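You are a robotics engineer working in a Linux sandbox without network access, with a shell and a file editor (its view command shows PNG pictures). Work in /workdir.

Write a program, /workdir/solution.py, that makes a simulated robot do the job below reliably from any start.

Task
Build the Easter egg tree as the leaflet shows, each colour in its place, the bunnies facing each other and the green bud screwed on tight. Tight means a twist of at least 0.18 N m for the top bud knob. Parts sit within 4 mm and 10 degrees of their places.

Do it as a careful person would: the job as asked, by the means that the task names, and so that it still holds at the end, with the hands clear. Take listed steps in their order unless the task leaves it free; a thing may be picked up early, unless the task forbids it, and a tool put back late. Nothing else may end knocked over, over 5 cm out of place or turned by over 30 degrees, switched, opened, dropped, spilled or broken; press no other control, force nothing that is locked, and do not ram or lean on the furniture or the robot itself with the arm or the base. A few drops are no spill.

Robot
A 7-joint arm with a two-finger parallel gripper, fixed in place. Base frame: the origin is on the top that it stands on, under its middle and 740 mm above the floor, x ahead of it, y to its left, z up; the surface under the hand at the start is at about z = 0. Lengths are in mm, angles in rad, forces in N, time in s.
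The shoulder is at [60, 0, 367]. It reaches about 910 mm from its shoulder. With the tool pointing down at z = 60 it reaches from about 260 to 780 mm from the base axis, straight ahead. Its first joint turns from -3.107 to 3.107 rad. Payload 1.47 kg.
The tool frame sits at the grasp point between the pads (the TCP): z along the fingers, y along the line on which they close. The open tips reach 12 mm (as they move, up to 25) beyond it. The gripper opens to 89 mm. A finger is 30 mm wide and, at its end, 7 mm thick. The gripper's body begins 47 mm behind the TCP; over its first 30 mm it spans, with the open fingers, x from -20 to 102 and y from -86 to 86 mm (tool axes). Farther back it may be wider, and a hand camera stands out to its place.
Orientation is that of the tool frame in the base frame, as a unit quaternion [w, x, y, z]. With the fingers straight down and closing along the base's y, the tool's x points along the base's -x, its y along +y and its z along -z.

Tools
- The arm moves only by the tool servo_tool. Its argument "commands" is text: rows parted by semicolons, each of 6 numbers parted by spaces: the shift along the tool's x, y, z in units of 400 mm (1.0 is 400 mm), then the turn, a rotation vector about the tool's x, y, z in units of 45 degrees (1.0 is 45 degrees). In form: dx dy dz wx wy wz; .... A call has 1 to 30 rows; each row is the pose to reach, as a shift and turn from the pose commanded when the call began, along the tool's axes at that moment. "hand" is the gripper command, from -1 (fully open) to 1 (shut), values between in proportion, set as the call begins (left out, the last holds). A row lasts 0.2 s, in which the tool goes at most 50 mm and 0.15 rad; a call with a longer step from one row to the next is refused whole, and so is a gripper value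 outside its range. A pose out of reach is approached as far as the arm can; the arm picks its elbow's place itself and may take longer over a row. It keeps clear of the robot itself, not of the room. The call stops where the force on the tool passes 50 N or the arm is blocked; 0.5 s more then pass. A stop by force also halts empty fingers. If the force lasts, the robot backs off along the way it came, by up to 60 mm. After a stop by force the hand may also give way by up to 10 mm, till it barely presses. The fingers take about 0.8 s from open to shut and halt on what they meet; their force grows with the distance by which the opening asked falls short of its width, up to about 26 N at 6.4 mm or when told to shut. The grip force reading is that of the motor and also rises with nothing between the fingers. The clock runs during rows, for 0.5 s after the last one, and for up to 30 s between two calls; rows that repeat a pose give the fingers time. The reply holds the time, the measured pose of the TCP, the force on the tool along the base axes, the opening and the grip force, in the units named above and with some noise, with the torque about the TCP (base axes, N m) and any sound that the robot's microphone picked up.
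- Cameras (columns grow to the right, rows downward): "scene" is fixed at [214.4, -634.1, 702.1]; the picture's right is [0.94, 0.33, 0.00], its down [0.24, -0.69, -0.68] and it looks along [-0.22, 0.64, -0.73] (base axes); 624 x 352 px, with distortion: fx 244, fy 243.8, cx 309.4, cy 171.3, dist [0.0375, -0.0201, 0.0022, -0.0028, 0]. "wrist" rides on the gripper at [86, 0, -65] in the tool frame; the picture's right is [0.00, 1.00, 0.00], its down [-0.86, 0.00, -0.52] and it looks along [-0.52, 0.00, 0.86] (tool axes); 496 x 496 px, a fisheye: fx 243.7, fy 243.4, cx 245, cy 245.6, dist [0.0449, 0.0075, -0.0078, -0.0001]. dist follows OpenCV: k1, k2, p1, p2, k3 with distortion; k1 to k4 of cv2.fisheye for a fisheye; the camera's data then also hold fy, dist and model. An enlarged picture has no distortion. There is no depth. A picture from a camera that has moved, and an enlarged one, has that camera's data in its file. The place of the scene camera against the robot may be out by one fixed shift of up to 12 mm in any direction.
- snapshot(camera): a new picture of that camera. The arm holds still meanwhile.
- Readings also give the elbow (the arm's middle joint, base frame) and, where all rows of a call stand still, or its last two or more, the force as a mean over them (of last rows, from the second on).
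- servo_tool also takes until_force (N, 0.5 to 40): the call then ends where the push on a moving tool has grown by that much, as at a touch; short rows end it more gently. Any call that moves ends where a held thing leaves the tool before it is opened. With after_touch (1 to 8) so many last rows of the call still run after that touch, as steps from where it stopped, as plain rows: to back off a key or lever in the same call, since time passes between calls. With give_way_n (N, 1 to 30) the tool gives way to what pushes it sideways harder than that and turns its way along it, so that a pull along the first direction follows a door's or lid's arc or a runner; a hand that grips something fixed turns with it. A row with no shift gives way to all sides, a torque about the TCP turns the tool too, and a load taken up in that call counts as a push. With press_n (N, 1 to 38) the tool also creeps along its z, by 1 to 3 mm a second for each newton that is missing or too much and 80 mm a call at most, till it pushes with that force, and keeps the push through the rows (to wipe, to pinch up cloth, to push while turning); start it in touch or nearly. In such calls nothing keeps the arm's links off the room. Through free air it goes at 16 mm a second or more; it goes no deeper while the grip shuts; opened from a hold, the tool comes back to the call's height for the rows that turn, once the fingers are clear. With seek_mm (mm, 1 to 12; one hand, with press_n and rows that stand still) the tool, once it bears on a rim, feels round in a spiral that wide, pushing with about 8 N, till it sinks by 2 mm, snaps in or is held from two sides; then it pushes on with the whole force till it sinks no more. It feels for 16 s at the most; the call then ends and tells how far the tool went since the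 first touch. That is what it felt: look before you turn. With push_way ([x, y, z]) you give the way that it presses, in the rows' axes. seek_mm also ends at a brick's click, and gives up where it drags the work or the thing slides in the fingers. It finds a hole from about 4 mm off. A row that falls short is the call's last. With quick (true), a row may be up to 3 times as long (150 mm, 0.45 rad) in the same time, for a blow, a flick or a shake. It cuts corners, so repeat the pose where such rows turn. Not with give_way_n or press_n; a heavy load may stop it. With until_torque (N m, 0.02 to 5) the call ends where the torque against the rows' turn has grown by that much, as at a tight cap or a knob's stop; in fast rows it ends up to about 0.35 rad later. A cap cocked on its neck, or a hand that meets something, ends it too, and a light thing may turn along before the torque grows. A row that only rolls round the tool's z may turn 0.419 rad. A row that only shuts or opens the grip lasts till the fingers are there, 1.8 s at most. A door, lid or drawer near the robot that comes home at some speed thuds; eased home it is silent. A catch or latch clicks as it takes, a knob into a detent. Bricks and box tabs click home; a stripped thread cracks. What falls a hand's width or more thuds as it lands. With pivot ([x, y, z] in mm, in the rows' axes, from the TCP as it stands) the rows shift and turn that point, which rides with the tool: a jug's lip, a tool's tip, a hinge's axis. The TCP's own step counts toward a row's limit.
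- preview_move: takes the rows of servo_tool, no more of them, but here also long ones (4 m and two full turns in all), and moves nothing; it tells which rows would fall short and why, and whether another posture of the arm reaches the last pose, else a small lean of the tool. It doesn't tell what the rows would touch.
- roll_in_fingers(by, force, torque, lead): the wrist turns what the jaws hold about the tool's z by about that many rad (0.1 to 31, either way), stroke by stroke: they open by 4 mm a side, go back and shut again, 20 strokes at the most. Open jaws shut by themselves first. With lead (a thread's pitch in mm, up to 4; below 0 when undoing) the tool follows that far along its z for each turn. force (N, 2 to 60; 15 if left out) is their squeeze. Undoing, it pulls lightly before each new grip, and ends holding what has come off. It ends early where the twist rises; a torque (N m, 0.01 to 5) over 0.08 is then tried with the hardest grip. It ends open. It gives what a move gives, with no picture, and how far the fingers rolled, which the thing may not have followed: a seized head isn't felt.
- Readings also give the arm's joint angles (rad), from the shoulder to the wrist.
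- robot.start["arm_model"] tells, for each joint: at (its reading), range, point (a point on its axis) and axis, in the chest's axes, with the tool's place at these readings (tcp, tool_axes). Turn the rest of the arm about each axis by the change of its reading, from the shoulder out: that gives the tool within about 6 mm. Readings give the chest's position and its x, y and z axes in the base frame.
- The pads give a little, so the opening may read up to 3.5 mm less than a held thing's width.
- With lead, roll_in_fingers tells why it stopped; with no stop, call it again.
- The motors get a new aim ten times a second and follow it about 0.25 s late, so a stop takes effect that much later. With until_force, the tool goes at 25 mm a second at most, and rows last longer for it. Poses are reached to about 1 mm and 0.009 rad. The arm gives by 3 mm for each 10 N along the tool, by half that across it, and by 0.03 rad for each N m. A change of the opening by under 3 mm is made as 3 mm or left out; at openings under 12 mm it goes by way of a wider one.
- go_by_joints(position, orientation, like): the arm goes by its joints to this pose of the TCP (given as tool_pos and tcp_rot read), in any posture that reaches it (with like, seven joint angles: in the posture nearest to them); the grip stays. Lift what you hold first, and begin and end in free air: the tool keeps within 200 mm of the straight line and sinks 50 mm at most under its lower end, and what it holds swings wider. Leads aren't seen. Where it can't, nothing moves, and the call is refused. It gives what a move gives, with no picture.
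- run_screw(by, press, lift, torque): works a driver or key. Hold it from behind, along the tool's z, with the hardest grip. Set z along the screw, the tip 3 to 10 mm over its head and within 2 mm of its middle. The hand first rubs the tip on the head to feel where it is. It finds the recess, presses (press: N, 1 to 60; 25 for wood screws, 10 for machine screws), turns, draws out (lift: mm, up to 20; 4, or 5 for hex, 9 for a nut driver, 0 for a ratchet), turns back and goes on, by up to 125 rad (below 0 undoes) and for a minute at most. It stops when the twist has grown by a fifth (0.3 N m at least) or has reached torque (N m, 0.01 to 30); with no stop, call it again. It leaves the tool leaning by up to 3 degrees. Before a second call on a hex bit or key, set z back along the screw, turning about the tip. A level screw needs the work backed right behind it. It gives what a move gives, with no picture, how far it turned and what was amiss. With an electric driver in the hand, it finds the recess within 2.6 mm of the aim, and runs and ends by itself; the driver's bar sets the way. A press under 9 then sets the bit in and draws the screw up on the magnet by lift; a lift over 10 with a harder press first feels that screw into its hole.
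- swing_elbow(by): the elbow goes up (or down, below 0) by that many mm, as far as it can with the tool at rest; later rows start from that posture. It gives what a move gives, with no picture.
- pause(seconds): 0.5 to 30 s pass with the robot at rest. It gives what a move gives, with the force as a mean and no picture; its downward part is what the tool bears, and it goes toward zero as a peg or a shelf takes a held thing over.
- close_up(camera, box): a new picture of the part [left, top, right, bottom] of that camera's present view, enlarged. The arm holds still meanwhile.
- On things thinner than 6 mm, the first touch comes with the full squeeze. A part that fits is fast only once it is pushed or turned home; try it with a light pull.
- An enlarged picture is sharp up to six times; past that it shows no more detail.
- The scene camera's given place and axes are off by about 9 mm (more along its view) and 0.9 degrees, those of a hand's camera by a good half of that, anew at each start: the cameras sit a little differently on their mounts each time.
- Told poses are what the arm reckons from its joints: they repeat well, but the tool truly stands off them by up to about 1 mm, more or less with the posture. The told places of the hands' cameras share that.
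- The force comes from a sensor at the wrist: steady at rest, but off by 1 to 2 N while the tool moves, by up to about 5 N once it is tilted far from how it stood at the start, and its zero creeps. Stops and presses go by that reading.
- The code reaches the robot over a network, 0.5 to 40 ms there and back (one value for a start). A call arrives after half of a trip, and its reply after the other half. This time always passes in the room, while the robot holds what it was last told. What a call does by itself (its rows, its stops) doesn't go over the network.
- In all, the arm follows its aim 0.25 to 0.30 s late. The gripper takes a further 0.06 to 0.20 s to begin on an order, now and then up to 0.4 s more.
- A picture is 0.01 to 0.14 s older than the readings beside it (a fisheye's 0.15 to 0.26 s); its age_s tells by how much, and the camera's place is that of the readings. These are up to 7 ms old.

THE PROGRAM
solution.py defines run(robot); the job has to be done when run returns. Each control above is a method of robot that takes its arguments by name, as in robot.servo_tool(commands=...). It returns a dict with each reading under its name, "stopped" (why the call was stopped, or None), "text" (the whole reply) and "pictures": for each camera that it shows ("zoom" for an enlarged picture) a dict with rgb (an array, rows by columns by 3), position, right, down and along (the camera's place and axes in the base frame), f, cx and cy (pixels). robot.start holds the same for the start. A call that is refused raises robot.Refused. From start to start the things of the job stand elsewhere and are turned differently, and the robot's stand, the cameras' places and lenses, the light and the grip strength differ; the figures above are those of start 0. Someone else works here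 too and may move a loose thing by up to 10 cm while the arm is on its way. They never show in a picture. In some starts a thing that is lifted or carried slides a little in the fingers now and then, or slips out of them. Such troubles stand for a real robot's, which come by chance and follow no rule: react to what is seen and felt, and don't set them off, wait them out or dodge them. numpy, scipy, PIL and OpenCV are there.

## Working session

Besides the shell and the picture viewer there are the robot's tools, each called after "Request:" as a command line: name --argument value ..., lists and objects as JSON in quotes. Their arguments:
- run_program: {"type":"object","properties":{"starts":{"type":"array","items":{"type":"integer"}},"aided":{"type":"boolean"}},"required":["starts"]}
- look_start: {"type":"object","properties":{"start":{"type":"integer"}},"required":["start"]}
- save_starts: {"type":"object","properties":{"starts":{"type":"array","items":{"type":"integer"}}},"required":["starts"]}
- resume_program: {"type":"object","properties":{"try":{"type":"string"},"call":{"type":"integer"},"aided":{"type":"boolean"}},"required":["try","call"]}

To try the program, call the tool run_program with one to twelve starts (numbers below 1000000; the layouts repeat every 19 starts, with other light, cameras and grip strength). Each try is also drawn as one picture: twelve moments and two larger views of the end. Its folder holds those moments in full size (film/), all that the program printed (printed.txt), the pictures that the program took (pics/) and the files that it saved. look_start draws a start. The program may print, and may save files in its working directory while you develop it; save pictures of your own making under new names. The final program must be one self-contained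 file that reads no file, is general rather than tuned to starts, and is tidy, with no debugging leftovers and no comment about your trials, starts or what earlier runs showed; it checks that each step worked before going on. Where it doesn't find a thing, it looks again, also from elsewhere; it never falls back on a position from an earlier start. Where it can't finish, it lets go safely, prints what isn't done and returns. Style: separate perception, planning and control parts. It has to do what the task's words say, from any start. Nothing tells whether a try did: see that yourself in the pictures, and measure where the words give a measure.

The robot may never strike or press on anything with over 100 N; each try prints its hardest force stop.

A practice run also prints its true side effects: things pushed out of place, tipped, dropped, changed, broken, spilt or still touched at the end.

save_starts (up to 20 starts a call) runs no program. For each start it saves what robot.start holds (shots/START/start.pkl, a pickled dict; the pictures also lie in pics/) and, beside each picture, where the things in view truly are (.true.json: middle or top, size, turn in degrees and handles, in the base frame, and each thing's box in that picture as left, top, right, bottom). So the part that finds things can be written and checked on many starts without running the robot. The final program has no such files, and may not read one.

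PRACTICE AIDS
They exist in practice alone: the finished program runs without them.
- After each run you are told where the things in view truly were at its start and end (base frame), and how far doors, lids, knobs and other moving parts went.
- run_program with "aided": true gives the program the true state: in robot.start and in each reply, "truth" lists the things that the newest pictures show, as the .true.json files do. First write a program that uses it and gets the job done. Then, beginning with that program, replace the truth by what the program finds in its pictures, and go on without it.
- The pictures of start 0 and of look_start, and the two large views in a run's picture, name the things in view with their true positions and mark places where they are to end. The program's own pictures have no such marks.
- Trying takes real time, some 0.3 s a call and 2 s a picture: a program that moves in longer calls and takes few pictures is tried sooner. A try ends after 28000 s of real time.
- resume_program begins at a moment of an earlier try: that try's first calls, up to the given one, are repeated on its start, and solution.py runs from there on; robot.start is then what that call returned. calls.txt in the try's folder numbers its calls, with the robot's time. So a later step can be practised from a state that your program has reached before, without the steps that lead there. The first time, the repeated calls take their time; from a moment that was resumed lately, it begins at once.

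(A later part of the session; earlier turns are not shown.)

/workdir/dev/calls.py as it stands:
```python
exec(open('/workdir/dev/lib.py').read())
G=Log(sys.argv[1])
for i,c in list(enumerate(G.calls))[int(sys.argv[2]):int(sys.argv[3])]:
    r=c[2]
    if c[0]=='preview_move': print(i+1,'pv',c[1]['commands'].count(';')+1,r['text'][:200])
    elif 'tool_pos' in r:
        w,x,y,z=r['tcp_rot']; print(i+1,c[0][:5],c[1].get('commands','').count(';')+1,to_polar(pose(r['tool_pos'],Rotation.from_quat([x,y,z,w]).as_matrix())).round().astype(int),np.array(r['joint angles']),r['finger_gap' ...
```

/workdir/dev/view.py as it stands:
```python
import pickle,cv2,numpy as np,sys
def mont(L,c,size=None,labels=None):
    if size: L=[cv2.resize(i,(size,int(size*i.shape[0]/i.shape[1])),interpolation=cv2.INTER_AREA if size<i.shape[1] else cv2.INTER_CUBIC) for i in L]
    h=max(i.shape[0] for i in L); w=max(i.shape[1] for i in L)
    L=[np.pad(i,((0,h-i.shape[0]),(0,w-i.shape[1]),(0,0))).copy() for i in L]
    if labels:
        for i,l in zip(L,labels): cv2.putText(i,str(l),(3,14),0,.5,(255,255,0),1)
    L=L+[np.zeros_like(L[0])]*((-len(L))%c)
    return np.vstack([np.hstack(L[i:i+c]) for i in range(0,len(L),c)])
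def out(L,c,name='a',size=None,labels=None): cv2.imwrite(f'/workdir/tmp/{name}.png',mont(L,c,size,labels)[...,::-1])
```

```bash
cd /workdir; for r in 119 121 123 118; do dev/n 061_start$r | cut -c1-200 | head -16; done; python3 dev/calls.py 061_start119 100 126 | cut -c1-200
```

```text
== 061_start119
[97] LOOKED mount [ -3.1  -4.6 -10.2  -0.3  -0.3  -0.2] found 19 of 19 ['bud']
[164] TROUBLE in command the tulip has slipped out of the hand
[235] LOOKED mount [ -3.1  -4.6 -10.2  -0.3  -0.3  -0.2] found 17 of 18 ['bud']
[235] TROUBLE in build no tulip is to be seen
[352] LOOKED mount [ -3.1  -4.6 -10.2  -0.3  -0.3  -0.2] found 17 of 18 ['bud']
[352] TROUBLE in build no tulip is to be seen
[462] LOOKED mount [ -3.1  -4.6 -10.2  -0.3  -0.3  -0.2] found 17 of 18 ['bud']
[462] TROUBLE in build no tulip is to be seen
[575] LOOKED mount [ -3.1  -4.6 -10.2  -0.3  -0.3  -0.2] found 17 of 18 ['bud']
[575] TROUBLE in build no tulip is to be seen
[693] LOOKED mount [ -3.1  -4.6 -10.2  -0.3  -0.3  -0.2] found 17 of 18 ['bud']
[693] TROUBLE in build no tulip is to be seen
[803] LOOKED mount [ -3.1  -4.6 -10.2  -0.3  -0.3  -0.2] found 17 of 18 ['bud']
[803] TROUBLE in build no tulip is to be seen
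[916] LOOKED mount [ -3.1  -4.6 -10.2  -0.3  -0.3  -0.2] found 17 of 18 ['bud']
== 061_start121
[99] LOOKED mount [ -2.7  -1.9 -12.   -0.2   0.2  -0.3] found 19 of 19 ['bud']
[200]  #112 track_stand stand [ 2.6  1.1 -0.5  0.  -0.   0. ] s0.99 !
[242]  #124 track_stand stand [-2.3 -2.8 -0.9 -0.1  0.1  0.1] s0.97 !
[265] plan short sleeve  c13.2 hold (0, 0, 15) [ 67 603  27  68  63] [ 21 330  47 118  63] !
[299] feel 7 True [369.4 119.6  49.3] [0.3, 0.1, 1.9] !
[567] feel 7 True [400.3 127.6 131.6] [-1.3, -0.3, 0.3] !
[675] feel 7 True [363.  125.2 198.3] [-0.1, -0.3, -1.5] !
[676] SLID long sleeve 2.2 mm 1.6 deg s0.94
[677] feel 9 True [362.9 125.4 197.1] [0.1, -0.5, -3.0] !
[678] feel 11 True [362.9 125.3 196.1] [-0.4, -0.2, -3.1] !
[678] TROUBLE in insert the long sleeve is stuck on its way home
[688] PUT DOWN long sleeve
[745] LOOKED mount [ -2.7  -1.9 -12.   -0.2   0.2  -0.3] found 5 of 5 ['bud']
[840] SLID bud 0.9 mm 3.5 deg s0.83
[843] SLID bud 0.3 mm 6.5 deg s0.84
== 061_start123
[98] LOOKED mount [-3.5 -0.5  3.5  0.3  0.1  0.3] found 19 of 19 ['bud']
[98] MOVE STAND [31.1 31.1] 12.0 !
[176] SLID tulip 1.1 mm 3.7 deg s0.74
[284] PUT DOWN short sleeve
[288] plan short sleeve  c12.4 hold (0, 0, 15) [ 14 403  27 106  63] [ 38 347  49  92  63] !
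[329] plan long branch  c13.0 hold (40, 0, 7.5) [  53  582   29 -142  -25] [ 42 382  75  27 -25] !
[487]  #214 locate blue egg [ 0.  0.  0.  0. -0. -0.] s0.00 !
[487] TROUBLE in take the blue egg is not where it was
[530] LOOKED mount [-3.5 -0.5  3.5  0.3  0.1  0.3] found 10 of 10 ['bud']
[586] TROUBLE in take the long sleeve has moved
[629] LOOKED mount [-3.5 -0.5  3.5  0.3  0.1  0.3] found 9 of 9 ['bud']
[636] CUT 8 of 12 [ 1.3  0.2 -0.1  2.6  1.4 -0.5 -0.6] !
[638] CUT 2 of 6 [ 1.5  0.7  0.1  2.   2.1 -1.  -0.5] !
[640] CUT 0 of 4 [ 1.6  0.9  0.2  1.7  2.2 -1.2 -0.5] !
[679] feel 7 True [331.7 217.2 176.8] [0.4, 0.7, -1.1] !
== 061_start118
[98] LOOKED mount [-1.  -1.1  2.2  0.4 -0.3 -0.3] found 19 of 19 ['bud']
[125] PUT DOWN yellow egg
[148] SLID tulip 2.9 mm 5.2 deg s0.72
[149] TROUBLE in build the tulip sits too badly in the hand
[157] PUT DOWN tulip
[212] LOOKED mount [-1.  -1.1  2.2  0.4 -0.3 -0.3] found 19 of 19 ['bud']
[342] SLID brown bunny 1.7 mm 2.1 deg s0.80
[359] plan short sleeve  c13.3 hold (0, 0, 15) [ 15 554  27 -75  63] [ -44  249   49 -121   63] !
[479] SLID pink egg 3.5 mm 2.7 deg s0.89
[665] feel 7 True [ 244.4 -192.7  137.6] [0.0, -1.1, 0.9] !
[804] SLID short branch 2.7 mm 2.1 deg s0.84
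[815] feel 7 True [ 211.  -193.5  197.9] [-0.4, -0.9, -0.6] !
[846] PUT DOWN bud
[886] roll_in_fingers None [ 229.  -177.6  219.4] 13.491 .
[894] roll_in_fingers None [ 229.2 -177.6  216.8] 13.614 .
101 pv 5 every row is in reach
102 servo 3 [  60  345  380 -112   31    0] [ 0.27 -0.38  0.92  2.15 -0.18  1.48  2.08] 45.1 [-0.4, 0.2, -0.6] 
103 pv 7 every row is in reach
104 servo 22 [-36 360 176 -23  -1   0] [-0.25 -0.08 -0.38  2.62 -0.04  0.61  0.42] 45.1 [0.1, 0.0, -0.3] 
105 servo 10 [-69 367 104   9 -12   0] [-0.6   0.31 -0.56  2.44  0.22  0.67 -0.29] 45.1 [0.3, -0.8, 0.2] 
108 servo 5 [-69 365  90   9 -12   0] [-0.62  0.35 -0.53  2.43  0.26  0.64 -0.33] 45.1 [0.5, -0.5, -0.3] 
109 servo 4 [-69 365  90   9 -12   0] [-0.62  0.35 -0.53  2.43  0.26  0.64 -0.33] 45.1 [0.5, -0.3, -0.1] 
110 servo 4 [-69 365  90   9 -12   0] [-0.62  0.35 -0.53  2.44  0.27  0.62 -0.33] 45.1 [0.5, -0.6, -0.1] 
111 servo 4 [-69 365  90   9 -12   0] [-0.62  0.35 -0.53  2.43  0.26  0.64 -0.33] 45.1 [0.5, -0.5, 0.0] 
112 servo 13 [-69 362  38   8 -12   0] [-0.71  0.51 -0.41  2.41  0.4   0.5  -0.42] 45.1 [0.6, -0.5, 0.2] 
114 servo 3 [-69 362  38   8 -12   0] [-0.71  0.51 -0.41  2.42  0.41  0.5  -0.42] 31.9 [0.6, -0.6, 0.3] 
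115 servo 10 [-69 365  77   8 -12   0] [-0.64  0.39 -0.5   2.43  0.3   0.59 -0.35] 31.9 [0.3, -0.3, -0.4] 
117 pv 9 every row is in reach
118 servo 22 [ 11 338 171  34 -12   0] [ 0.17 -0.03  0.07  2.55 -0.14  0.8  -0.44] 31.9 [0.3, -0.5, -0.5] 
119 servo 17 [ 40 251  88  44 -12   0] [ 0.38  0.03  0.36  2.87 -0.37  0.43 -0.38] 31.9 [0.1, 0.0, -0.3] 
120 servo 3 [ 40 252  89  44 -12   0] [ 0.38  0.03  0.36  2.87 -0.36  0.43 -0.38] 31.9 [0.1, -0.1, -0.2] 
123 servo 5 [ 40 250  68  43 -12   0] [ 0.38  0.14  0.31  2.85 -0.55  0.36 -0.24] 31.9 [-0.1, 0.0, -0.5] 
126 servo 3 [ 40 252  69  44 -12   0] [ 0.38  0.14  0.31  2.84 -0.54  0.37 -0.24] 31.9 [-0.2, -0.2, -0.7] 
```

View /workdir/runs/061_start119/film.png

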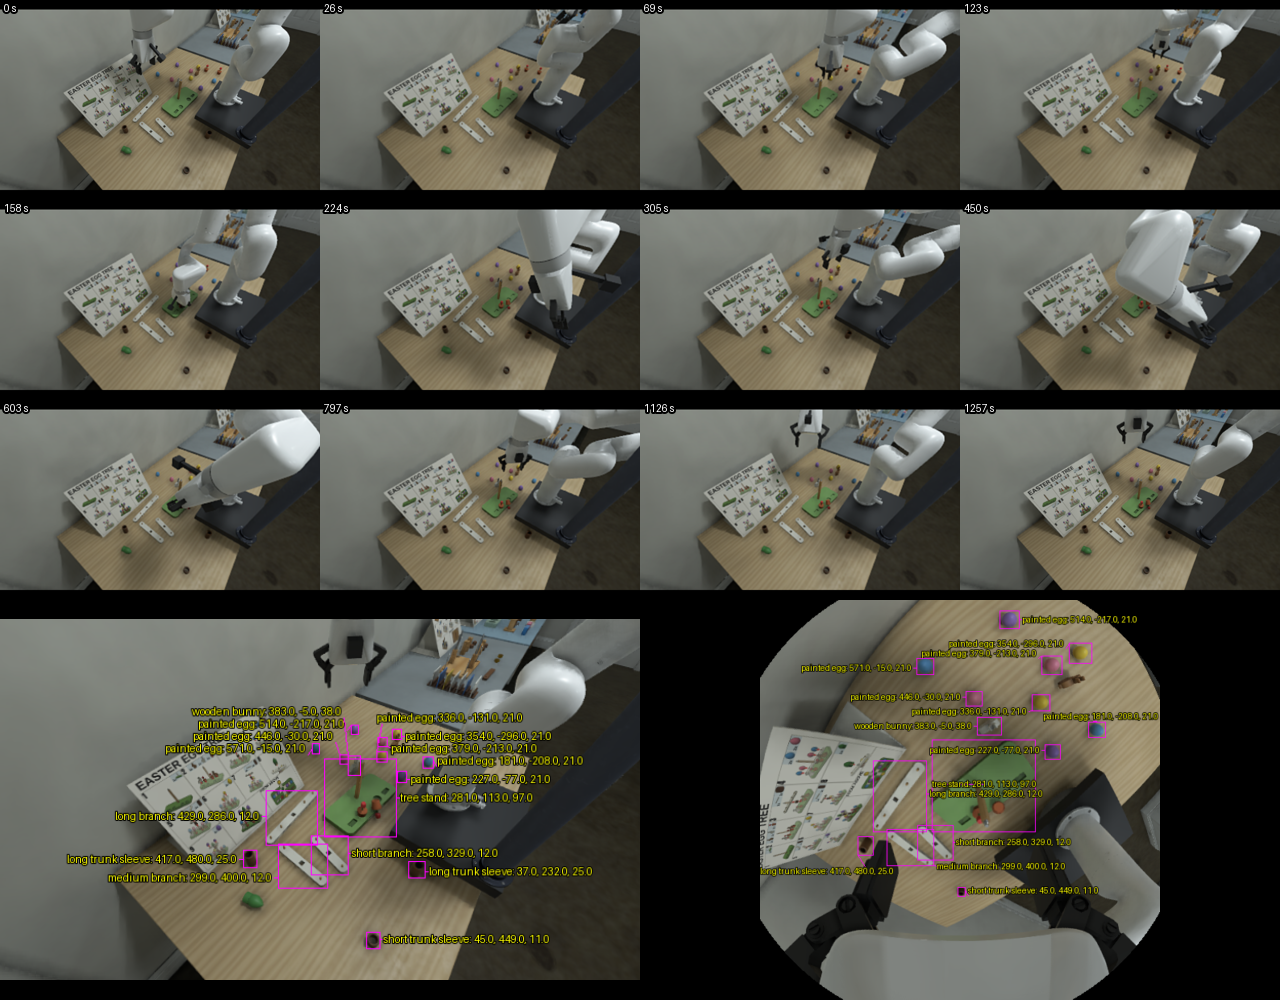

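```bash
cd /workdir && ls && wc -l src/* && cat dev/lib.py && dev/n 061_start119 | tail -40
```

```text
dev
pics
runs
shots
solution.py
src
start0
tmp
   174 src/a_geometry.py
   189 src/b_kit.py
   745 src/c_perception.py
   713 src/d_planning.py
   257 src/e_control.py
   451 src/f_job.py
  2529 total
import glob,pickle,sys,time
sys.path.insert(0,'/workdir/dev')
for f in sorted(glob.glob('/workdir/src/[a-f]_*.py')): exec(compile(open(f).read(),f,'exec'))
from view import out
np.set_printoptions(precision=2,suppress=True,linewidth=170)
PAL=np.array([[200,170,120],[255,140,0],[110,50,20],[230,100,60],[255,0,0],[255,255,255],[120,200,100],[0,110,0],[60,120,255],[150,60,220],[255,130,190],[255,255,0],[0,0,0],[170,90,70]],float)
def classes(v): return (v.shares(v.image)@PAL).astype(np.uint8)
def load(r): return pickle.load(open(glob.glob(f'/workdir/runs/{r}/log.pkl')[0] if '_' in r else glob.glob(f'/workdir/runs/{r}*/log.pkl')[0],'rb'))
def draw(v,things,around=()):
    im=v.picture['rgb'].copy()
    for t in things:
        o=[a for a in around if a is not t]+([] if t.kind.name=='fingers' else [Thing(fingers_kind(v.gap),UPRIGHT,True)])
        for pc,X,u,n in outline_samples(v,t,o,5):
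            for p in u: cv2.circle(im,tuple((p*16).astype(int)),10,(0,255,255),-1,cv2.LINE_AA,4)
    return im
def vec(T): v=to_vector(T); v[3:]=np.degrees(v[3:]); return v
KINDS={k.name:k for k in [s.kind for s in leaflet_steps()]+[STAND,LEAFLET,ROBOT_BASE]}
class Log:
    def __init__(s,r):
        s.L=load(r); s.cam=Camera(); s.cache={}; s.fits=s.L['fits']; s.calls=s.L['calls']; s.cam.wood=s.fits[-1]['wood']; s.cam.error=s.fits[-1]['error']
    def gap(s,i):
        for n,k,r,t in s.calls[:s.L['pics'][i]['call']][::-1]:
            if 'finger_gap' in r: return r['finger_gap']
        return 88.9
    def view(s,i):
        if i not in s.cache:
            p=dict(s.L['pics'][i]); p['rgb']=cv2.imdecode(np.frombuffer(p['rgb'],np.uint8),1); s.cache[i]=View(s.cam,p,s.gap(i))
        return s.cache[i]
    def thing(s,t,gap=None): return Thing(fingers_kind(gap) if t[0]=='fingers' else KINDS[t[0]],t[1].copy(),t[2])
    def show(s,n,last=2):
        f=s.fits[n]; s.cam.error=f['error']; around=[s.thing(t) for t in f['around']]
        return [draw(s.view(i),[s.thing(g['thing'],gap) for g in f['guesses'] if not g['views'] or i in g['views']],around) for i,gap in f['views'][-last:]]
def scene_at(G,call=None):
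    st=G.L['states'][call or max(G.L['states'])]; s=Scene(); s.table=Table(*st['table']); s.leaflet=Thing(LEAFLET,st['leaflet']); s.stand=Thing(STAND,st['stand']); G.cam.error=st['error']
    s.steps=leaflet_steps(); s.loose=[Thing(KINDS[n],p) for n,p,_ in st['loose']]; s.built={s.steps[i]:Thing(s.steps[i].kind,p) for i,p in st['built'].items()}; return s
== 061_start119
[97] LOOKED mount [ -3.1  -4.6 -10.2  -0.3  -0.3  -0.2] found 19 of 19 ['bud']
[164] TROUBLE in command the tulip has slipped out of the hand
[235] LOOKED mount [ -3.1  -4.6 -10.2  -0.3  -0.3  -0.2] found 17 of 18 ['bud']
[235] TROUBLE in build no tulip is to be seen
[352] LOOKED mount [ -3.1  -4.6 -10.2  -0.3  -0.3  -0.2] found 17 of 18 ['bud']
[352] TROUBLE in build no tulip is to be seen
[462] LOOKED mount [ -3.1  -4.6 -10.2  -0.3  -0.3  -0.2] found 17 of 18 ['bud']
[462] TROUBLE in build no tulip is to be seen
[575] LOOKED mount [ -3.1  -4.6 -10.2  -0.3  -0.3  -0.2] found 17 of 18 ['bud']
[575] TROUBLE in build no tulip is to be seen
[693] LOOKED mount [ -3.1  -4.6 -10.2  -0.3  -0.3  -0.2] found 17 of 18 ['bud']
[693] TROUBLE in build no tulip is to be seen
[803] LOOKED mount [ -3.1  -4.6 -10.2  -0.3  -0.3  -0.2] found 17 of 18 ['bud']
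[803] TROUBLE in build no tulip is to be seen
[916] LOOKED mount [ -3.1  -4.6 -10.2  -0.3  -0.3  -0.2] found 17 of 18 ['bud']
[916] TROUBLE in build no tulip is to be seen
```

```bash
cd /workdir && cat src/c_perception.py
```

```text
# ======================================================================================
# Perception
# ======================================================================================

# Each colour: log(R/G) and log(B/G) against the table's wood, their spread, and the range of its log brightness.
COLOURS = {
    "wood": (0.0, 0.0, 0.035, -1.3, 0.6), "timber": (0.15, -0.18, 0.035, -0.7, 0.4),
    "brown": (0.24, -0.17, 0.06, -2.0, -0.4), "clay": (0.44, -0.18, 0.06, -1.3, 0.2),
    "red": (1.05, 0.2, 0.17, -1.6, 0.2), "white": (-0.1, 0.21, 0.04, -0.7, 1.0),
    "green": (-0.38, -0.24, 0.06, -1.4, 0.4), "leaf": (-0.66, -0.3, 0.08, -1.8, 0.2),
    "blue": (-0.54, 0.5, 0.11, -1.2, 0.6), "purple": (0.1, 0.7, 0.1, -1.2, 0.6),
    "pink": (0.36, 0.37, 0.08, -1.0, 0.6), "yellow": (0.02, -0.75, 0.12, -1.2, 0.5),
    "dark": (-0.08, 0.15, 0.1, -5.0, -1.2), "glossy brown": (0.15, 0.0, 0.035, -1.3, -0.45),
}
COLOUR_INDEX = {name: i for i, name in enumerate(COLOURS)}
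COLOUR_TABLE = np.array(list(COLOURS.values()), np.float32).T
MOUNT_SPREAD = [6, 6, 6, 0.5, 0.5, 0.5]
LOOKALIKES = {"brown": ["glossy brown", "timber"], "timber": ["brown"], "clay": ["red"], "green": ["leaf"], "leaf": ["green"]}


@dataclass(eq=False)
class Thing:
    """A thing of some kind at a pose: in the base frame, or in the tool's frame if it is in the hand."""

    kind: Kind
    pose: np.ndarray
    in_hand: bool = False

    @property
    def centre(self):
        return apply(self.pose, self.kind.centre)

    @property
    def upright(self):
        return self.pose[2, 2] > 0.9


def log_colour(rgb):
    logs = np.log(np.maximum(rgb, 0) + 3)
    return logs[..., 0] - logs[..., 1], logs[..., 2] - logs[..., 1], logs.mean(-1)


def wood_colour(views):
    """The log colour of the table in these views, or None where too little of it shows."""
    u, v, light = log_colour(np.concatenate([view.image[::3, ::3].reshape(-1, 3) for view in views]))
    wood = (u > 0.02) & (u < 0.25) & (v < -0.16) & (v > -0.42) & (light > 4.1)
    return np.array([np.median(channel[wood]) for channel in (u, v, light)]) if wood.mean() > 0.04 else None


class Camera:
    """What is known of the hand camera: the error of its mount and the colour of the table's wood."""

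    def __init__(self):
        self.error, self.calibrated = np.eye(4), False
        self.wood = np.array([0.13, -0.27, 4.8])

    @property
    def mount(self):
        return CAMERA_MOUNT @ self.error


class View:
    """A picture of the hand camera, with the pose of the hand that took it, its fingers and what they held."""

    def __init__(self, camera, picture, gap, held=None):
        self.camera, self.picture, self.gap = camera, picture, gap
        self.hand = [Thing(fingers_kind(gap), UPRIGHT, True)] + ([held] if held else [])
        left, _, right = np.linalg.svd(np.c_[picture["right"], picture["down"], picture["along"]])
        self.tool = pose(picture["position"], left @ right) @ inv(CAMERA_MOUNT)
        self.place = tuple(np.round(np.asarray(picture["position"]) / 2))
        self.size, self.wide = np.array(picture["rgb"].shape[1::-1]), picture.get("model") == "fisheye"
        wood = wood_colour([self])
        self.wood_light = camera.wood[2] if wood is None else wood[2]

    @property
    @functools.lru_cache(maxsize=6)
    def image(self):
        return cv2.GaussianBlur(self.picture["rgb"].astype(np.float32), (0, 0), 0.7)

    def sees(self, thing):
        """The pose of a thing in the camera's frame."""
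        return inv(self.camera.mount if thing.in_hand else self.tool @ self.camera.mount) @ thing.pose

    def pixels(self, points):
        return project(self.picture, points)

    def contains(self, pixels, border):
        inside = ((pixels > border) & (pixels < self.size - 1 - border)).all(-1)
        if self.wide:
            inside &= norm(pixels - self.size / 2, axis=-1) < 0.53 * self.size[0]
        return inside

    def shares(self, rgb):
        """For each pixel, how likely each of the colours is."""
        u, v, light = (channel[..., None] for channel in log_colour(rgb))
        mean_u, mean_v, spread, darkest, brightest = COLOUR_TABLE
        variance = spread**2 + (1.5 * np.exp(-light)) ** 2
        light = light - np.float32(self.wood_light)
        u, v = u - np.float32(self.camera.wood[0]), v - np.float32(self.camera.wood[1])
        misfit = np.sqrt(((u - mean_u) ** 2 + (v - mean_v) ** 2) / (variance + 0.05**2)
                         + (light - np.clip(light, darkest, brightest)) ** 2 / 0.2**2)
        likelihood = np.exp(-2.5 * (misfit - misfit.min(-1, keepdims=True)))
        return likelihood / likelihood.sum(-1, keepdims=True)

    def colours(self):
        """For each of the colours, a picture of how likely it is, as bytes."""
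        strips = [np.round(255 * self.shares(strip)).astype(np.uint8) for strip in np.array_split(self.image, 32)]
        return np.concatenate(strips).transpose(2, 0, 1).copy()

    def share(self, names):
        """How likely each pixel is to show one of these colours."""
        return self.colours[[COLOUR_INDEX[name] for name in names]].sum(0, np.float32) / np.float32(255)


def project(picture, points):
    """The pixels of points that are given in the camera's frame."""
    if picture.get("model") == "fisheye":
        off_axis = np.hypot(points[..., 0], points[..., 1]) + 1e-9
        angle = np.arctan2(off_axis, points[..., 2]).clip(max=1.5)
        plane = points[..., :2] * (angle * np.polyval([*picture["dist"][3::-1], 1], angle**2) / off_axis)[..., None]
    else:
        plane = points[..., :2] / np.maximum(points[..., 2:], 1.0)
    return plane * [picture["f"], picture.get("fy", picture["f"])] + [picture["cx"], picture["cy"]]


def share_of(shares, colour):
    """The share of a colour and of those that pass for it; in the shade, brown and leaf green look just dark."""
    names = [colour, *LOOKALIKES.get(colour, [])] + ["dark"] * (colour in ("brown", "leaf"))
    return sum(shares[..., COLOUR_INDEX[name]] for name in names)


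def sample(image, pixels, how=cv2.INTER_LINEAR):
    pixels = pixels.astype(np.float32)
    return cv2.remap(image, pixels[..., 0], pixels[..., 1], how, borderMode=cv2.BORDER_REPLICATE)


def hidden(view, points, things, margin):
    """Which points, given in the camera's frame, one of the things covers."""
    covered = np.zeros(len(points), bool)
    directions = unit(points)
    for thing in things:
        frame = view.sees(thing)
        centre = apply(frame, thing.kind.centre)
        near = ~covered & (norm(np.cross(directions, centre), axis=1) < thing.kind.radius + 2 * margin)
        if near.any():
            back = inv(frame)
            local = apply(back, points[near])
            covered[near] = np.any([solid.hides(back[:3, 3], local, margin) for solid in thing.kind.solids], 0)
    return covered


# ---- Fitting models to the edges in pictures ----------------------------------------------------


class Guess:
    """A thing whose pose is to be fitted. spread: how far it may be off along and about the axes of frame."""

    def __init__(self, thing, spread, frame=None, views=None):
        self.thing, self.first, self.views = thing, thing.pose, views
        self.frame = pose(thing.centre) if frame is None else frame
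        self.spread = np.r_[spread[:3], np.radians(spread[3:])]
        self.tally = {}  # for each view: how many points of its outline lie on edges, and of how many

    def support(self, views=None):
        """The share of its outline that lies on edges of the pictures."""
        good, sought = np.sum([(0, 0)] + [self.tally.get(view, (0, 0)) for view in views or self.tally], 0)
        return good / max(sought, 15)

    def move(self, change):
        self.thing.pose = self.frame @ from_vector(change) @ inv(self.frame) @ self.first


def outline_samples(view, thing, others, spacing):
    """Points on the visible outline of a thing: (piece, points in its frame, pixels, outward normals)."""
    frame = view.sees(thing)
    eye = inv(frame)[:3, 3]
    for piece in [solid for solid in thing.kind.solids if solid.colour] + thing.kind.rims:
        ends = piece.outline(eye)
        ends = ends[(apply(frame, ends)[..., 2] > 15).all(1)]
        if not len(ends):
            continue
        lengths = norm(np.diff(view.pixels(apply(frame, ends)), axis=1)[:, 0], axis=1).clip(1e-6, 3000)
        total = np.cumsum(lengths)
        at = np.arange(spacing / 2, total[-1], spacing)
        edge = np.searchsorted(total, at)
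        way = ends[edge, 1] - ends[edge, 0]
        points = ends[edge, 1] - ((total[edge] - at) / lengths[edge])[:, None] * way
        pixels = view.pixels(apply(frame, points))
        keep = view.contains(pixels, 8)
        for solid in thing.kind.solids:
            if solid is not piece and isinstance(piece, Solid) and keep.any():
                keep[keep] = ~solid.hides(eye, points[keep], 0.25)
        if keep.any():
            keep[keep] = ~hidden(view, apply(frame, points[keep]), others, 0.6)
        if keep.any():
            points, pixels, way = points[keep], pixels[keep], unit(way[keep])
            normals = unit(view.pixels(apply(frame, points + 0.1 * way)) - pixels)[:, ::-1] * [1, -1]
            inward = view.pixels(apply(frame, points + 0.1 * unit(piece.centre - points))) - pixels
            yield piece, points, pixels, -normals * np.sign((normals * inward).sum(1))[:, None]


def find_edges(view, piece, pixels, normals, reach):
    """Along each normal, the offset to the edge where the colour of a piece, or an opening, ends."""
    steps = np.arange(-np.ceil(reach.max()) - 4, np.ceil(reach.max()) + 4.1, 0.5)
    lines = pixels[:, None] + steps[:, None] * normals[:, None]
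    across = 1.5 * (normals[:, ::-1] * [1, -1])[:, None]
    profile = sum(sample(view.image, lines + k * across, cv2.INTER_CUBIC) for k in (-1, 0, 1)) / 3
    slope = profile[:, 10:-6] - profile[:, 6:-10]
    strength = norm(slope, axis=2)
    contrast = strength / (profile[:, 8:-8].mean(2) + 25)
    if piece.colour:
        shares = view.shares(profile)
        fits = np.max([(share[:, :-16] + share[:, 4:-12] - share[:, 12:-4] - share[:, 16:]) / 2
                       for share in (share_of(shares, piece.colour), -0.7 * shares[..., COLOUR_INDEX["wood"]])], 0)
        fits = np.maximum(fits, 0.3 * (contrast > 0.2))
    else:
        fits = np.where(slope.sum(2) > 0, 1.0, 1.0 - piece.dark)
    steps = steps[8:-8]
    usable = (fits > 0.25) & (contrast > 0.05) & (abs(steps) <= reach[:, None])
    usable[:, 1:-1] &= (strength[:, 1:-1] >= strength[:, :-2]) & (strength[:, 1:-1] > strength[:, 2:])
    usable[:, [0, -1]] = False
    score = usable * fits * np.sqrt(contrast) * np.exp(-((steps / reach[:, None]) ** 2))
    row, best = np.arange(len(pixels)), score.argmax(1).clip(1, len(steps) - 2)
    left, peak, right = (strength[row, best + k] for k in (-1, 0, 1))
    return steps[best] + 0.25 * (left - right) / np.minimum(left - 2 * peak + right, -1e-6), usable[row, best]


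def pixel_rates(view, points, normals):
    """How far the pixels go along their normals for each mm that the points go along the camera's axes."""
    here = view.pixels(points)
    return np.stack([((view.pixels(points + 0.01 * axis) - here) * normals).sum(1) / 0.01 for axis in np.eye(3)], 1)


def match_outline(view, thing, others, reach):
    """The outline's points, the edges found for them within reach (mm), and how many were looked for."""
    found, sought = [], 0
    for piece, points, pixels, normals in outline_samples(view, thing, others, 6):
        scale = norm(pixel_rates(view, apply(view.sees(thing), points), normals), axis=1)
        offsets, ok = find_edges(view, piece, pixels, normals, (max(reach, 2 * piece.tolerance) * scale).clip(2.5, 45))
        found.append(np.c_[points, pixels + offsets[:, None] * normals, normals, np.full(len(ok), piece.tolerance)][ok])
        sought += len(points)
    return np.vstack(found) if found else np.zeros((0, 8)), sought


def fit(guesses, views, around=(), reaches=(4, 2, 1, 0.6), mount_spread=None):
    """Moves the guessed things, and the camera's mount if it has a spread, till outlines lie on edges.

    Each place from which pictures were taken may be a little off as well, as the arm's told poses are.
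    """
    camera, first_error = views[0].camera, views[0].camera.error
    places = sorted({view.place for view in views})
    arm_spread = np.r_[[0.25] * 3, np.radians([0.05] * 3)] * (1 if len(places) > 1 else 1e-3)
    spreads = [guess.spread for guess in guesses] + [arm_spread] * len(places)
    spreads.append(np.full(6, 1e-7) if mount_spread is None else np.r_[mount_spread[:3], np.radians(mount_spread[3:])])
    prior = 1 / np.concatenate(spreads) ** 2
    state = np.zeros((len(spreads), 6))
    for reach in reaches:
        matches = []
        for (g, guess), view in itertools.product(enumerate(guesses), views):
            if guess.views is None or view in guess.views:
                others = [thing for thing in (*around, *view.hand) if thing is not guess.thing]
                place = len(guesses) + places.index(view.place)
                matches.append((g, place, view, *match_outline(view, guess.thing, others, reach)))
        for _ in range(4):
            curvature, gradient = np.diag(prior), prior * state.ravel()
            for g, place, view, found, sought in matches:
                guesses[g].tally[view] = 0, sought
                if not len(found):
                    continue
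                thing = guesses[g].thing
                frame = view.sees(thing) if thing.in_hand else from_vector(state[place]) @ view.sees(thing)
                points = apply(frame, found[:, :3])
                rates = pixel_rates(view, points, found[:, 5:7])
                scale = norm(rates, axis=1)
                misses = ((view.pixels(points) - found[:, 3:5]) * found[:, 5:7]).sum(1) / scale
                rates /= scale[:, None]
                noise = np.hypot(0.4 / scale, found[:, 7])
                guesses[g].tally[view] = (abs(misses) < 3 * noise).sum(), sought
                noise = np.maximum(noise, reach / 4)
                weights = min(1, 60 / sought) / (noise**2 + misses**2)
                to_guess = inv(guesses[g].frame) @ thing.pose @ inv(frame)
                turned = rates @ to_guess[:3, :3].T
                jacobian = np.zeros((len(points), len(spreads), 6))
                jacobian[:, g] = np.c_[turned, np.cross(apply(to_guess, points) - state[g, :3], turned)]
                jacobian[:, -1] = -np.c_[rates, np.cross(points, rates)]
                jacobian[:, place] = 0 if thing.in_hand else -jacobian[:, -1]
                jacobian = jacobian.reshape(len(points), -1)
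                curvature = curvature + jacobian.T @ (weights[:, None] * jacobian)
                gradient = gradient + jacobian.T @ (weights * misses)
            state -= np.linalg.solve(curvature, gradient).reshape(-1, 6)
            for guess, change in zip(guesses, state):
< truncated lines 295-474 >
    _, labels = cv2.connectedComponents(cv2.morphologyEx(wood.astype(np.uint8), cv2.MORPH_OPEN, np.ones((5, 5), np.uint8)))
    in_reach = (grid[..., 0] > 0) & (norm(grid - FIRST_AXIS, axis=2) < 500)
    points = grid[np.isin(labels, labels[in_reach]) & (labels > 0)]
    angle = cv2.minAreaRect(points[:, :2].astype(np.float32))[2]
    bounds = {a: np.percentile(apply(turn("z", -a), points)[:, :2], [0.5, 99.5], axis=0)
              for a in angle + np.arange(-4, 4.1, 0.5)}
    angle = min(bounds, key=lambda a: np.ptp(bounds[a], axis=0).prod())
    return Table(turn("z", angle) @ shift(*bounds[angle].mean(0)), np.ptp(bounds[angle], axis=0) / 2 + 4)


def find_large(evidence, kind):
    """The stand or the leaflet, roughly: the best match on the largest patches of its colour."""
    found = [match for centre, radius in blobs(evidence, kind.colour)[:2] if radius > 50
             for match in matches(evidence, kind, (*centre, 0), 100, 5)[:1]]
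    best = max(found, key=lambda match: match.area, default=None)
    if best is None or best.fill < 0.3:
        return None
    return Thing(kind, matches(evidence, kind, (*best.pose[:2, 3], 0), 20, 3)[0].pose)


def find_parts(evidence, kinds, floor, confirm):
    """Loose parts of the listed kinds: again and again the match that explains most, if the edges bear it out.

    floor gives the height of the ground at a place; confirm fits a thing to the edges and returns its support.
    """
    found = []
    for colour in dict.fromkeys(kind.colour for kind in sorted(kinds, key=lambda kind: -kind.radius)):
        wanted, tried = [kind for kind in kinds if kind.colour == colour], {}
        while wanted:
            options = []
            for (centre, radius), kind in itertools.product(blobs(evidence, colour), dict.fromkeys(wanted)):
                key = (kind, *np.round([*centre, radius]))
                if key not in tried and radius > 0.25 * kind.radius:
                    play = min(100, 15 + max(0, radius - 0.8 * kind.radius) + max(0, kind.radius - radius) * 0.6)
                    cell = 2.5 if max(play, kind.radius) > 60 else 1.5
                    tried[key] = [match for match in matches(evidence, kind, (*centre, floor(centre)), play, cell)
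                                  if match.fill > 0.22 and match.area > 110]
                options += [key] if tried.get(key) else []
            if not options:
                break
            key = max(options, key=lambda key: tried[key][0].area)
            rivals = [(match.area, Thing(match.kind, match.pose)) for match in tried[key]
                      if match.area > 0.7 * tried[key][0].area]
            rivals = [(confirm(thing), area * (1 if thing.upright else 0.85), thing) for area, thing in rivals]
            support, _, thing = max(rivals, key=lambda rival: rival[0] * rival[1])
            tried[key] = []
            if support > 0.5:
                found.append(thing)
                wanted.remove(thing.kind)
                for each in evidence:
                    each.cover(thing, 1)
                tried = {key: value for key, value in tried.items()
                         if norm(np.array(key[1:3]) - thing.centre[:2]) > key[3] + thing.kind.radius}
    return found


# ---- The scene ----------------------------------------------------------------------------------


def presence(view, thing, others):
    """The share of a thing's visible bulk that shows its colour; None if too little of it is in view."""
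    solids = [solid for solid in thing.kind.solids if solid.colour == thing.kind.colour]
    points = np.vstack([solid.centre + scale * (solid.points[::3] - solid.centre) for solid in solids for scale in (0.3, 0.7)])
    points = apply(view.sees(thing), points)
    pixels = view.pixels(points)
    seen = view.contains(pixels, 2) & (points[:, 2] > 10)
    seen[seen] = ~hidden(view, points[seen], [*others, *view.hand], 1.0)
    if seen.mean() < 0.15:
        return None
    return share_of(view.shares(sample(view.image, pixels[seen][None])), thing.kind.colour).mean()


def levelled(thing):
    """The pose of a lying round part, turned about its own axis so that its y is level."""
    if thing.upright or thing.kind.period:
        return thing.pose
    axis = thing.pose[:3, 2]
    side = unit(np.cross([0, 0, 1], axis))
    return pose(thing.pose[:3, 3], np.c_[np.cross(side, axis), side, axis])


class Scene:
    """Where everything is believed to be: the loose parts, and for each step that is done its part."""

    def __init__(self):
        self.base = Thing(ROBOT_BASE, UPRIGHT)
        self.table = self.leaflet = self.stand = None
        self.loose, self.built = [], {}

    def fixtures(self):
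        return [thing for thing in (self.leaflet, self.stand, *self.built.values()) if thing]

    def things(self, without=None):
        return [thing for thing in self.fixtures() + self.loose if thing is not without]

    def occluders(self):
        return [self.base, *self.things()]

    def seat(self, step):
        if step.support:
            return self.built[step.support].pose @ inv(step.support.seat) @ step.seat
        return self.stand.pose @ step.seat

    def floor(self, place):
        """The height of what a loose part at that place rests on."""
        x, y, _ = apply(inv(self.stand.pose), (*place, 0))
        return STAND_TOP if abs(x) < 125 and abs(y) < 55 else 0.0

    def move_stand(self, frame):
        """Gives the stand a new pose and takes the built parts along."""
        for thing in self.built.values():
            thing.pose = frame @ inv(self.stand.pose) @ thing.pose
        self.stand = Thing(STAND, frame)

    def find_fixtures(self, views):
        """Finds the table, the leaflet and the stand in views of the whole workplace; returns whether it did."""
        camera, wide = views[0].camera, [view for view in views if view.wide]
        self.table = self.table if camera.calibrated else find_table([Evidence(view, [self.base]) for view in wide])
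        evidence = [Evidence(view, [self.base], self.table) for view in wide]
        self.leaflet = find_large(evidence, LEAFLET) or self.leaflet
        if camera.calibrated and self.track_stand(views, 4) > 0.65:
            return True
        stand = find_large(evidence, STAND)
        if not (self.table and stand and self.leaflet):
            return False
        options, first_error = [], camera.error
        for angle in (0, 180):
            guess, camera.error = Guess(Thing(STAND, stand.pose @ turn("z", angle)), [8, 8, 1, 0.1, 0.1, 3]), first_error
            fit([guess], views, [self.base], (12, 8, 5, 3, 2), None if camera.calibrated else MOUNT_SPREAD)
            options.append((guess.support(), guess.thing.pose, camera.error))
        support, frame, camera.error = max(options, key=lambda option: option[0])
        if support > 0.45:
            self.move_stand(frame)
        return support > 0.45

    def calibrate(self, stand_views, finger_views):
        """Finds the error of the camera's mount from how it sees the stand and the fingers."""
        guesses = [Guess(view.hand[0], [0.3, 0.1, 0.3, 0.2, 0.2, 0.2], views=[view]) for view in finger_views]
        guesses.append(Guess(self.stand, [8, 8, 1, 0.1, 0.1, 3], views=stand_views))
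        fit(guesses, stand_views + finger_views, self.occluders(), (8, 5, 3, 2, 1, 0.6), MOUNT_SPREAD)
        return min(guesses[-1].support([view]) for view in stand_views) > 0.5

    def find_loose(self, views, kinds):
        """Finds the parts of these kinds that lie about; returns the patches (centre, radius) that call for a closer look."""
        fit([Guess(self.leaflet, [15, 15, 0.5, 0.1, 0.1, 4])], [view for view in views if view.wide],
            [self.base, self.stand], (20, 10, 5, 3))
        evidence = [Evidence(view, [self.base, *self.fixtures()], self.table) for view in views]

        def confirm(part):
            sharpest = [each.view for each in sorted(evidence, key=lambda each: -each.sharpness(part.centre))[:5]]
            support = self.locate(part, sharpest, 4).support()
            sunk = self.floor(part.centre[:2]) - apply(part.pose, part.kind.points)[:, 2].min()
            support -= np.clip((sunk - 2) / 10, 0, 0.3) * (part.kind in BRANCHES and not part.upright)
            if 0.2 < support < 0.6:
                leaning = Guess(Thing(part.kind, part.pose), [5, 5, 8, 8, 8, 5])
                fit([leaning], sharpest, self.occluders(), (10, 6, 4, 2, 1.2, 0.7))
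                if leaning.support() - 0.15 > support:
                    support, part.pose = leaning.support() - 0.15, levelled(leaning.thing)
            return support

        self.loose = []
        self.loose = find_parts(evidence, kinds, self.floor, confirm)
        patches = [(part.centre, part.kind.radius) for part in self.loose if not part.upright and part.kind is not BUD]
        for kind in dict.fromkeys(kinds):
            if kinds.count(kind) > [part.kind for part in self.loose].count(kind):
                patches += [(np.array([*centre, 15]), kind.radius) for centre, _ in blobs(evidence, kind.colour)[:2]]
        return patches

    def locate(self, part, views, reach):
        """Fits a loose part that is at most about reach off."""
        lean, spin = (0.2, 5 if part.kind.period else 0.01) if part.upright else (3, 5)
        guess = Guess(part, [reach, reach, 1 if part.upright else 1.5, lean, lean, spin])
        fit([guess], views, self.occluders(), [r for r in (6, 4, 2) if r <= reach] + [1.2, 0.7])
        part.pose = levelled(part)
        return guess

    def track_stand(self, views, reach):
        """Fits the stand anew; returns its support."""
        frame = self.stand.pose
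        guess = Guess(Thing(STAND, frame), [reach, reach, 0.5, 0.08, 0.08, reach / 2], frame @ shift(*POST, 80))
        fit([guess], views, [self.base, *self.things(self.stand)], [r for r in (5, 3) if r <= 1.5 * reach] + [1.5, 0.7])
        if guess.support() > 0.4:
            self.move_stand(guess.thing.pose)
        return guess.support()

    def track_branch(self, step, views):
        """Fits a built branch, which may have tipped to either side on the post; returns its support."""
        branch, options = self.built[step], []
        seat = self.seat(step)
        level = seat @ turn("z", heading((inv(seat) @ branch.pose)[:2, 0])) @ shift(0, 0, BRANCH_THICKNESS / 2)
        for angle in (0, -ROCKING, ROCKING):
            self.place_branch(step, level @ turn("y", angle) @ shift(0, 0, -BRANCH_THICKNESS / 2))
            guess = Guess(branch, [0.6, 0.6, 0.7, 0.8, 0.8, 2], level)
            fit([guess], views, self.occluders(), (4, 2, 1.2, 0.7))
            options.append((guess.support(), branch.pose))
        support, frame = max(options, key=lambda option: option[0])
        self.place_branch(step, frame)
        return support

    def place_branch(self, step, frame):
        """Gives a built branch a new pose and takes its eggs along."""
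        self.built[step].pose = frame
        for other, egg in self.built.items():
            if other.support is step:
                egg.pose = self.seat(other)

    def track_held(self, held, views, play):
        """Fits the part in the hand within play; it counts as having slid only if that fits clearly better.

        A bunny is seen edge on, so that a slide changes little of its outline.
        """
        tool, first = views[-1].tool, held.pose
        level = pose((0, 0, fingertip(views[-1].gap) - 12), tool[:3, :3].T) @ turn("z", heading(tool[:3, 1]) - 90)

        def attempt(spread, reaches, handicap, slide=UPRIGHT):
            held.pose = level @ slide @ inv(level) @ first
            guess = Guess(held, spread, level)
            fit([guess], views, self.occluders(), reaches)
            return guess.support() - handicap, held.pose

        options = [attempt(play * np.array([1, 0.7, 1, 2, 2, 1.5]), (1.2, 0.7), 0),
                   attempt([1, 0.3, 4, 1, 5, 0.6], (6, 3, 1.5, 0.7), 0.04 if held.kind in BUNNIES else 0.1)]
        if max(support for support, _ in options) < 0.6:
            options += [attempt([1.5, 0.3, 3, 1, 6, 0.6], (4, 2, 1.2, 0.7), 0.13, shift(0, 0, -drop) @ turn("y", angle))
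                        for drop in (0, 5, 10) for angle in (-25, -12, 0, 12, 25)]
            options += [attempt([3, 2, 3, 5, 5, 5], (6, 4, 2, 1.2, 0.7), 0.18, turn(axis, angle))
                        for axis in "xz" for angle in (-8, 8)]
        support, frame = max(options, key=lambda option: option[0])
        held.pose = frame if support > 0.4 else first
        return support

    def sits(self, step, views):
        """Whether the views show a built part at its place; None if they show too little of that place.

        It counts as out of place only if another pose fits clearly better.
        """
        seat, others = self.seat(step), [self.base, *self.things(self.built[step])]
        part = Thing(step.kind, seat)
        shares = [share for view in views if (share := presence(view, part, others)) is not None]
        if not shares or np.median(shares) < 0.35:
            return False if shares else None
        options = []
        for play, reaches, handicap in ((0.2, (2, 0.8), 0), (1, (6, 3, 1.5, 0.8), 0.2)):
            guess = Guess(Thing(step.kind, seat), play * np.array([1.5, 1.5, 3, 2.5, 2.5, 2.5 if step.kind.period else 0.01]))
            fit([guess], views, others, reaches)
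            options.append((guess.support() - handicap, guess.thing))
        support, part = max(options, key=lambda option: option[0])
        if support < 0.3:
            return None
        miss = part.centre - apply(seat, part.kind.centre)
        if step.support:
            play = norm(step.seat[:2, 3] - POST) * np.radians(ROCKING)
            miss[2] = max(0, abs((inv(self.stand.pose @ step.seat) @ part.pose)[2, 3]) - play)
        return bool(norm(miss) < PLACE_TOLERANCE and np.degrees(norm(to_vector(inv(seat) @ part.pose)[3:])) < ANGLE_TOLERANCE)

    def doubts(self, views):
        """The built steps that the views do not show as done. What is on the post is proved by the part on top."""
        for step in self.built:
            if step.kind in BRANCHES:
                self.track_branch(step, views)
        topmost = [step for step in self.built if step.on_post][-1:]
        return [step for step in self.built if (not step.on_post or step in topmost) and self.sits(step, views) is False]

    def intruded(self, view, place):
        """Whether the view shows colours near a place that no known thing accounts for."""
        evidence = Evidence(view, [], self.table)
        for thing in self.occluders():
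            evidence.cover(thing, 9)
        bare = view.share(("wood", "timber", "dark"))
        strange, _ = evidence.read(1 - bare, evidence.pixels(ground_grid((*place[:2], 10), 45, 2)))
        return cv2.erode((strange > 0.7).astype(np.uint8), np.ones((6, 6), np.uint8), borderValue=0).any()
```

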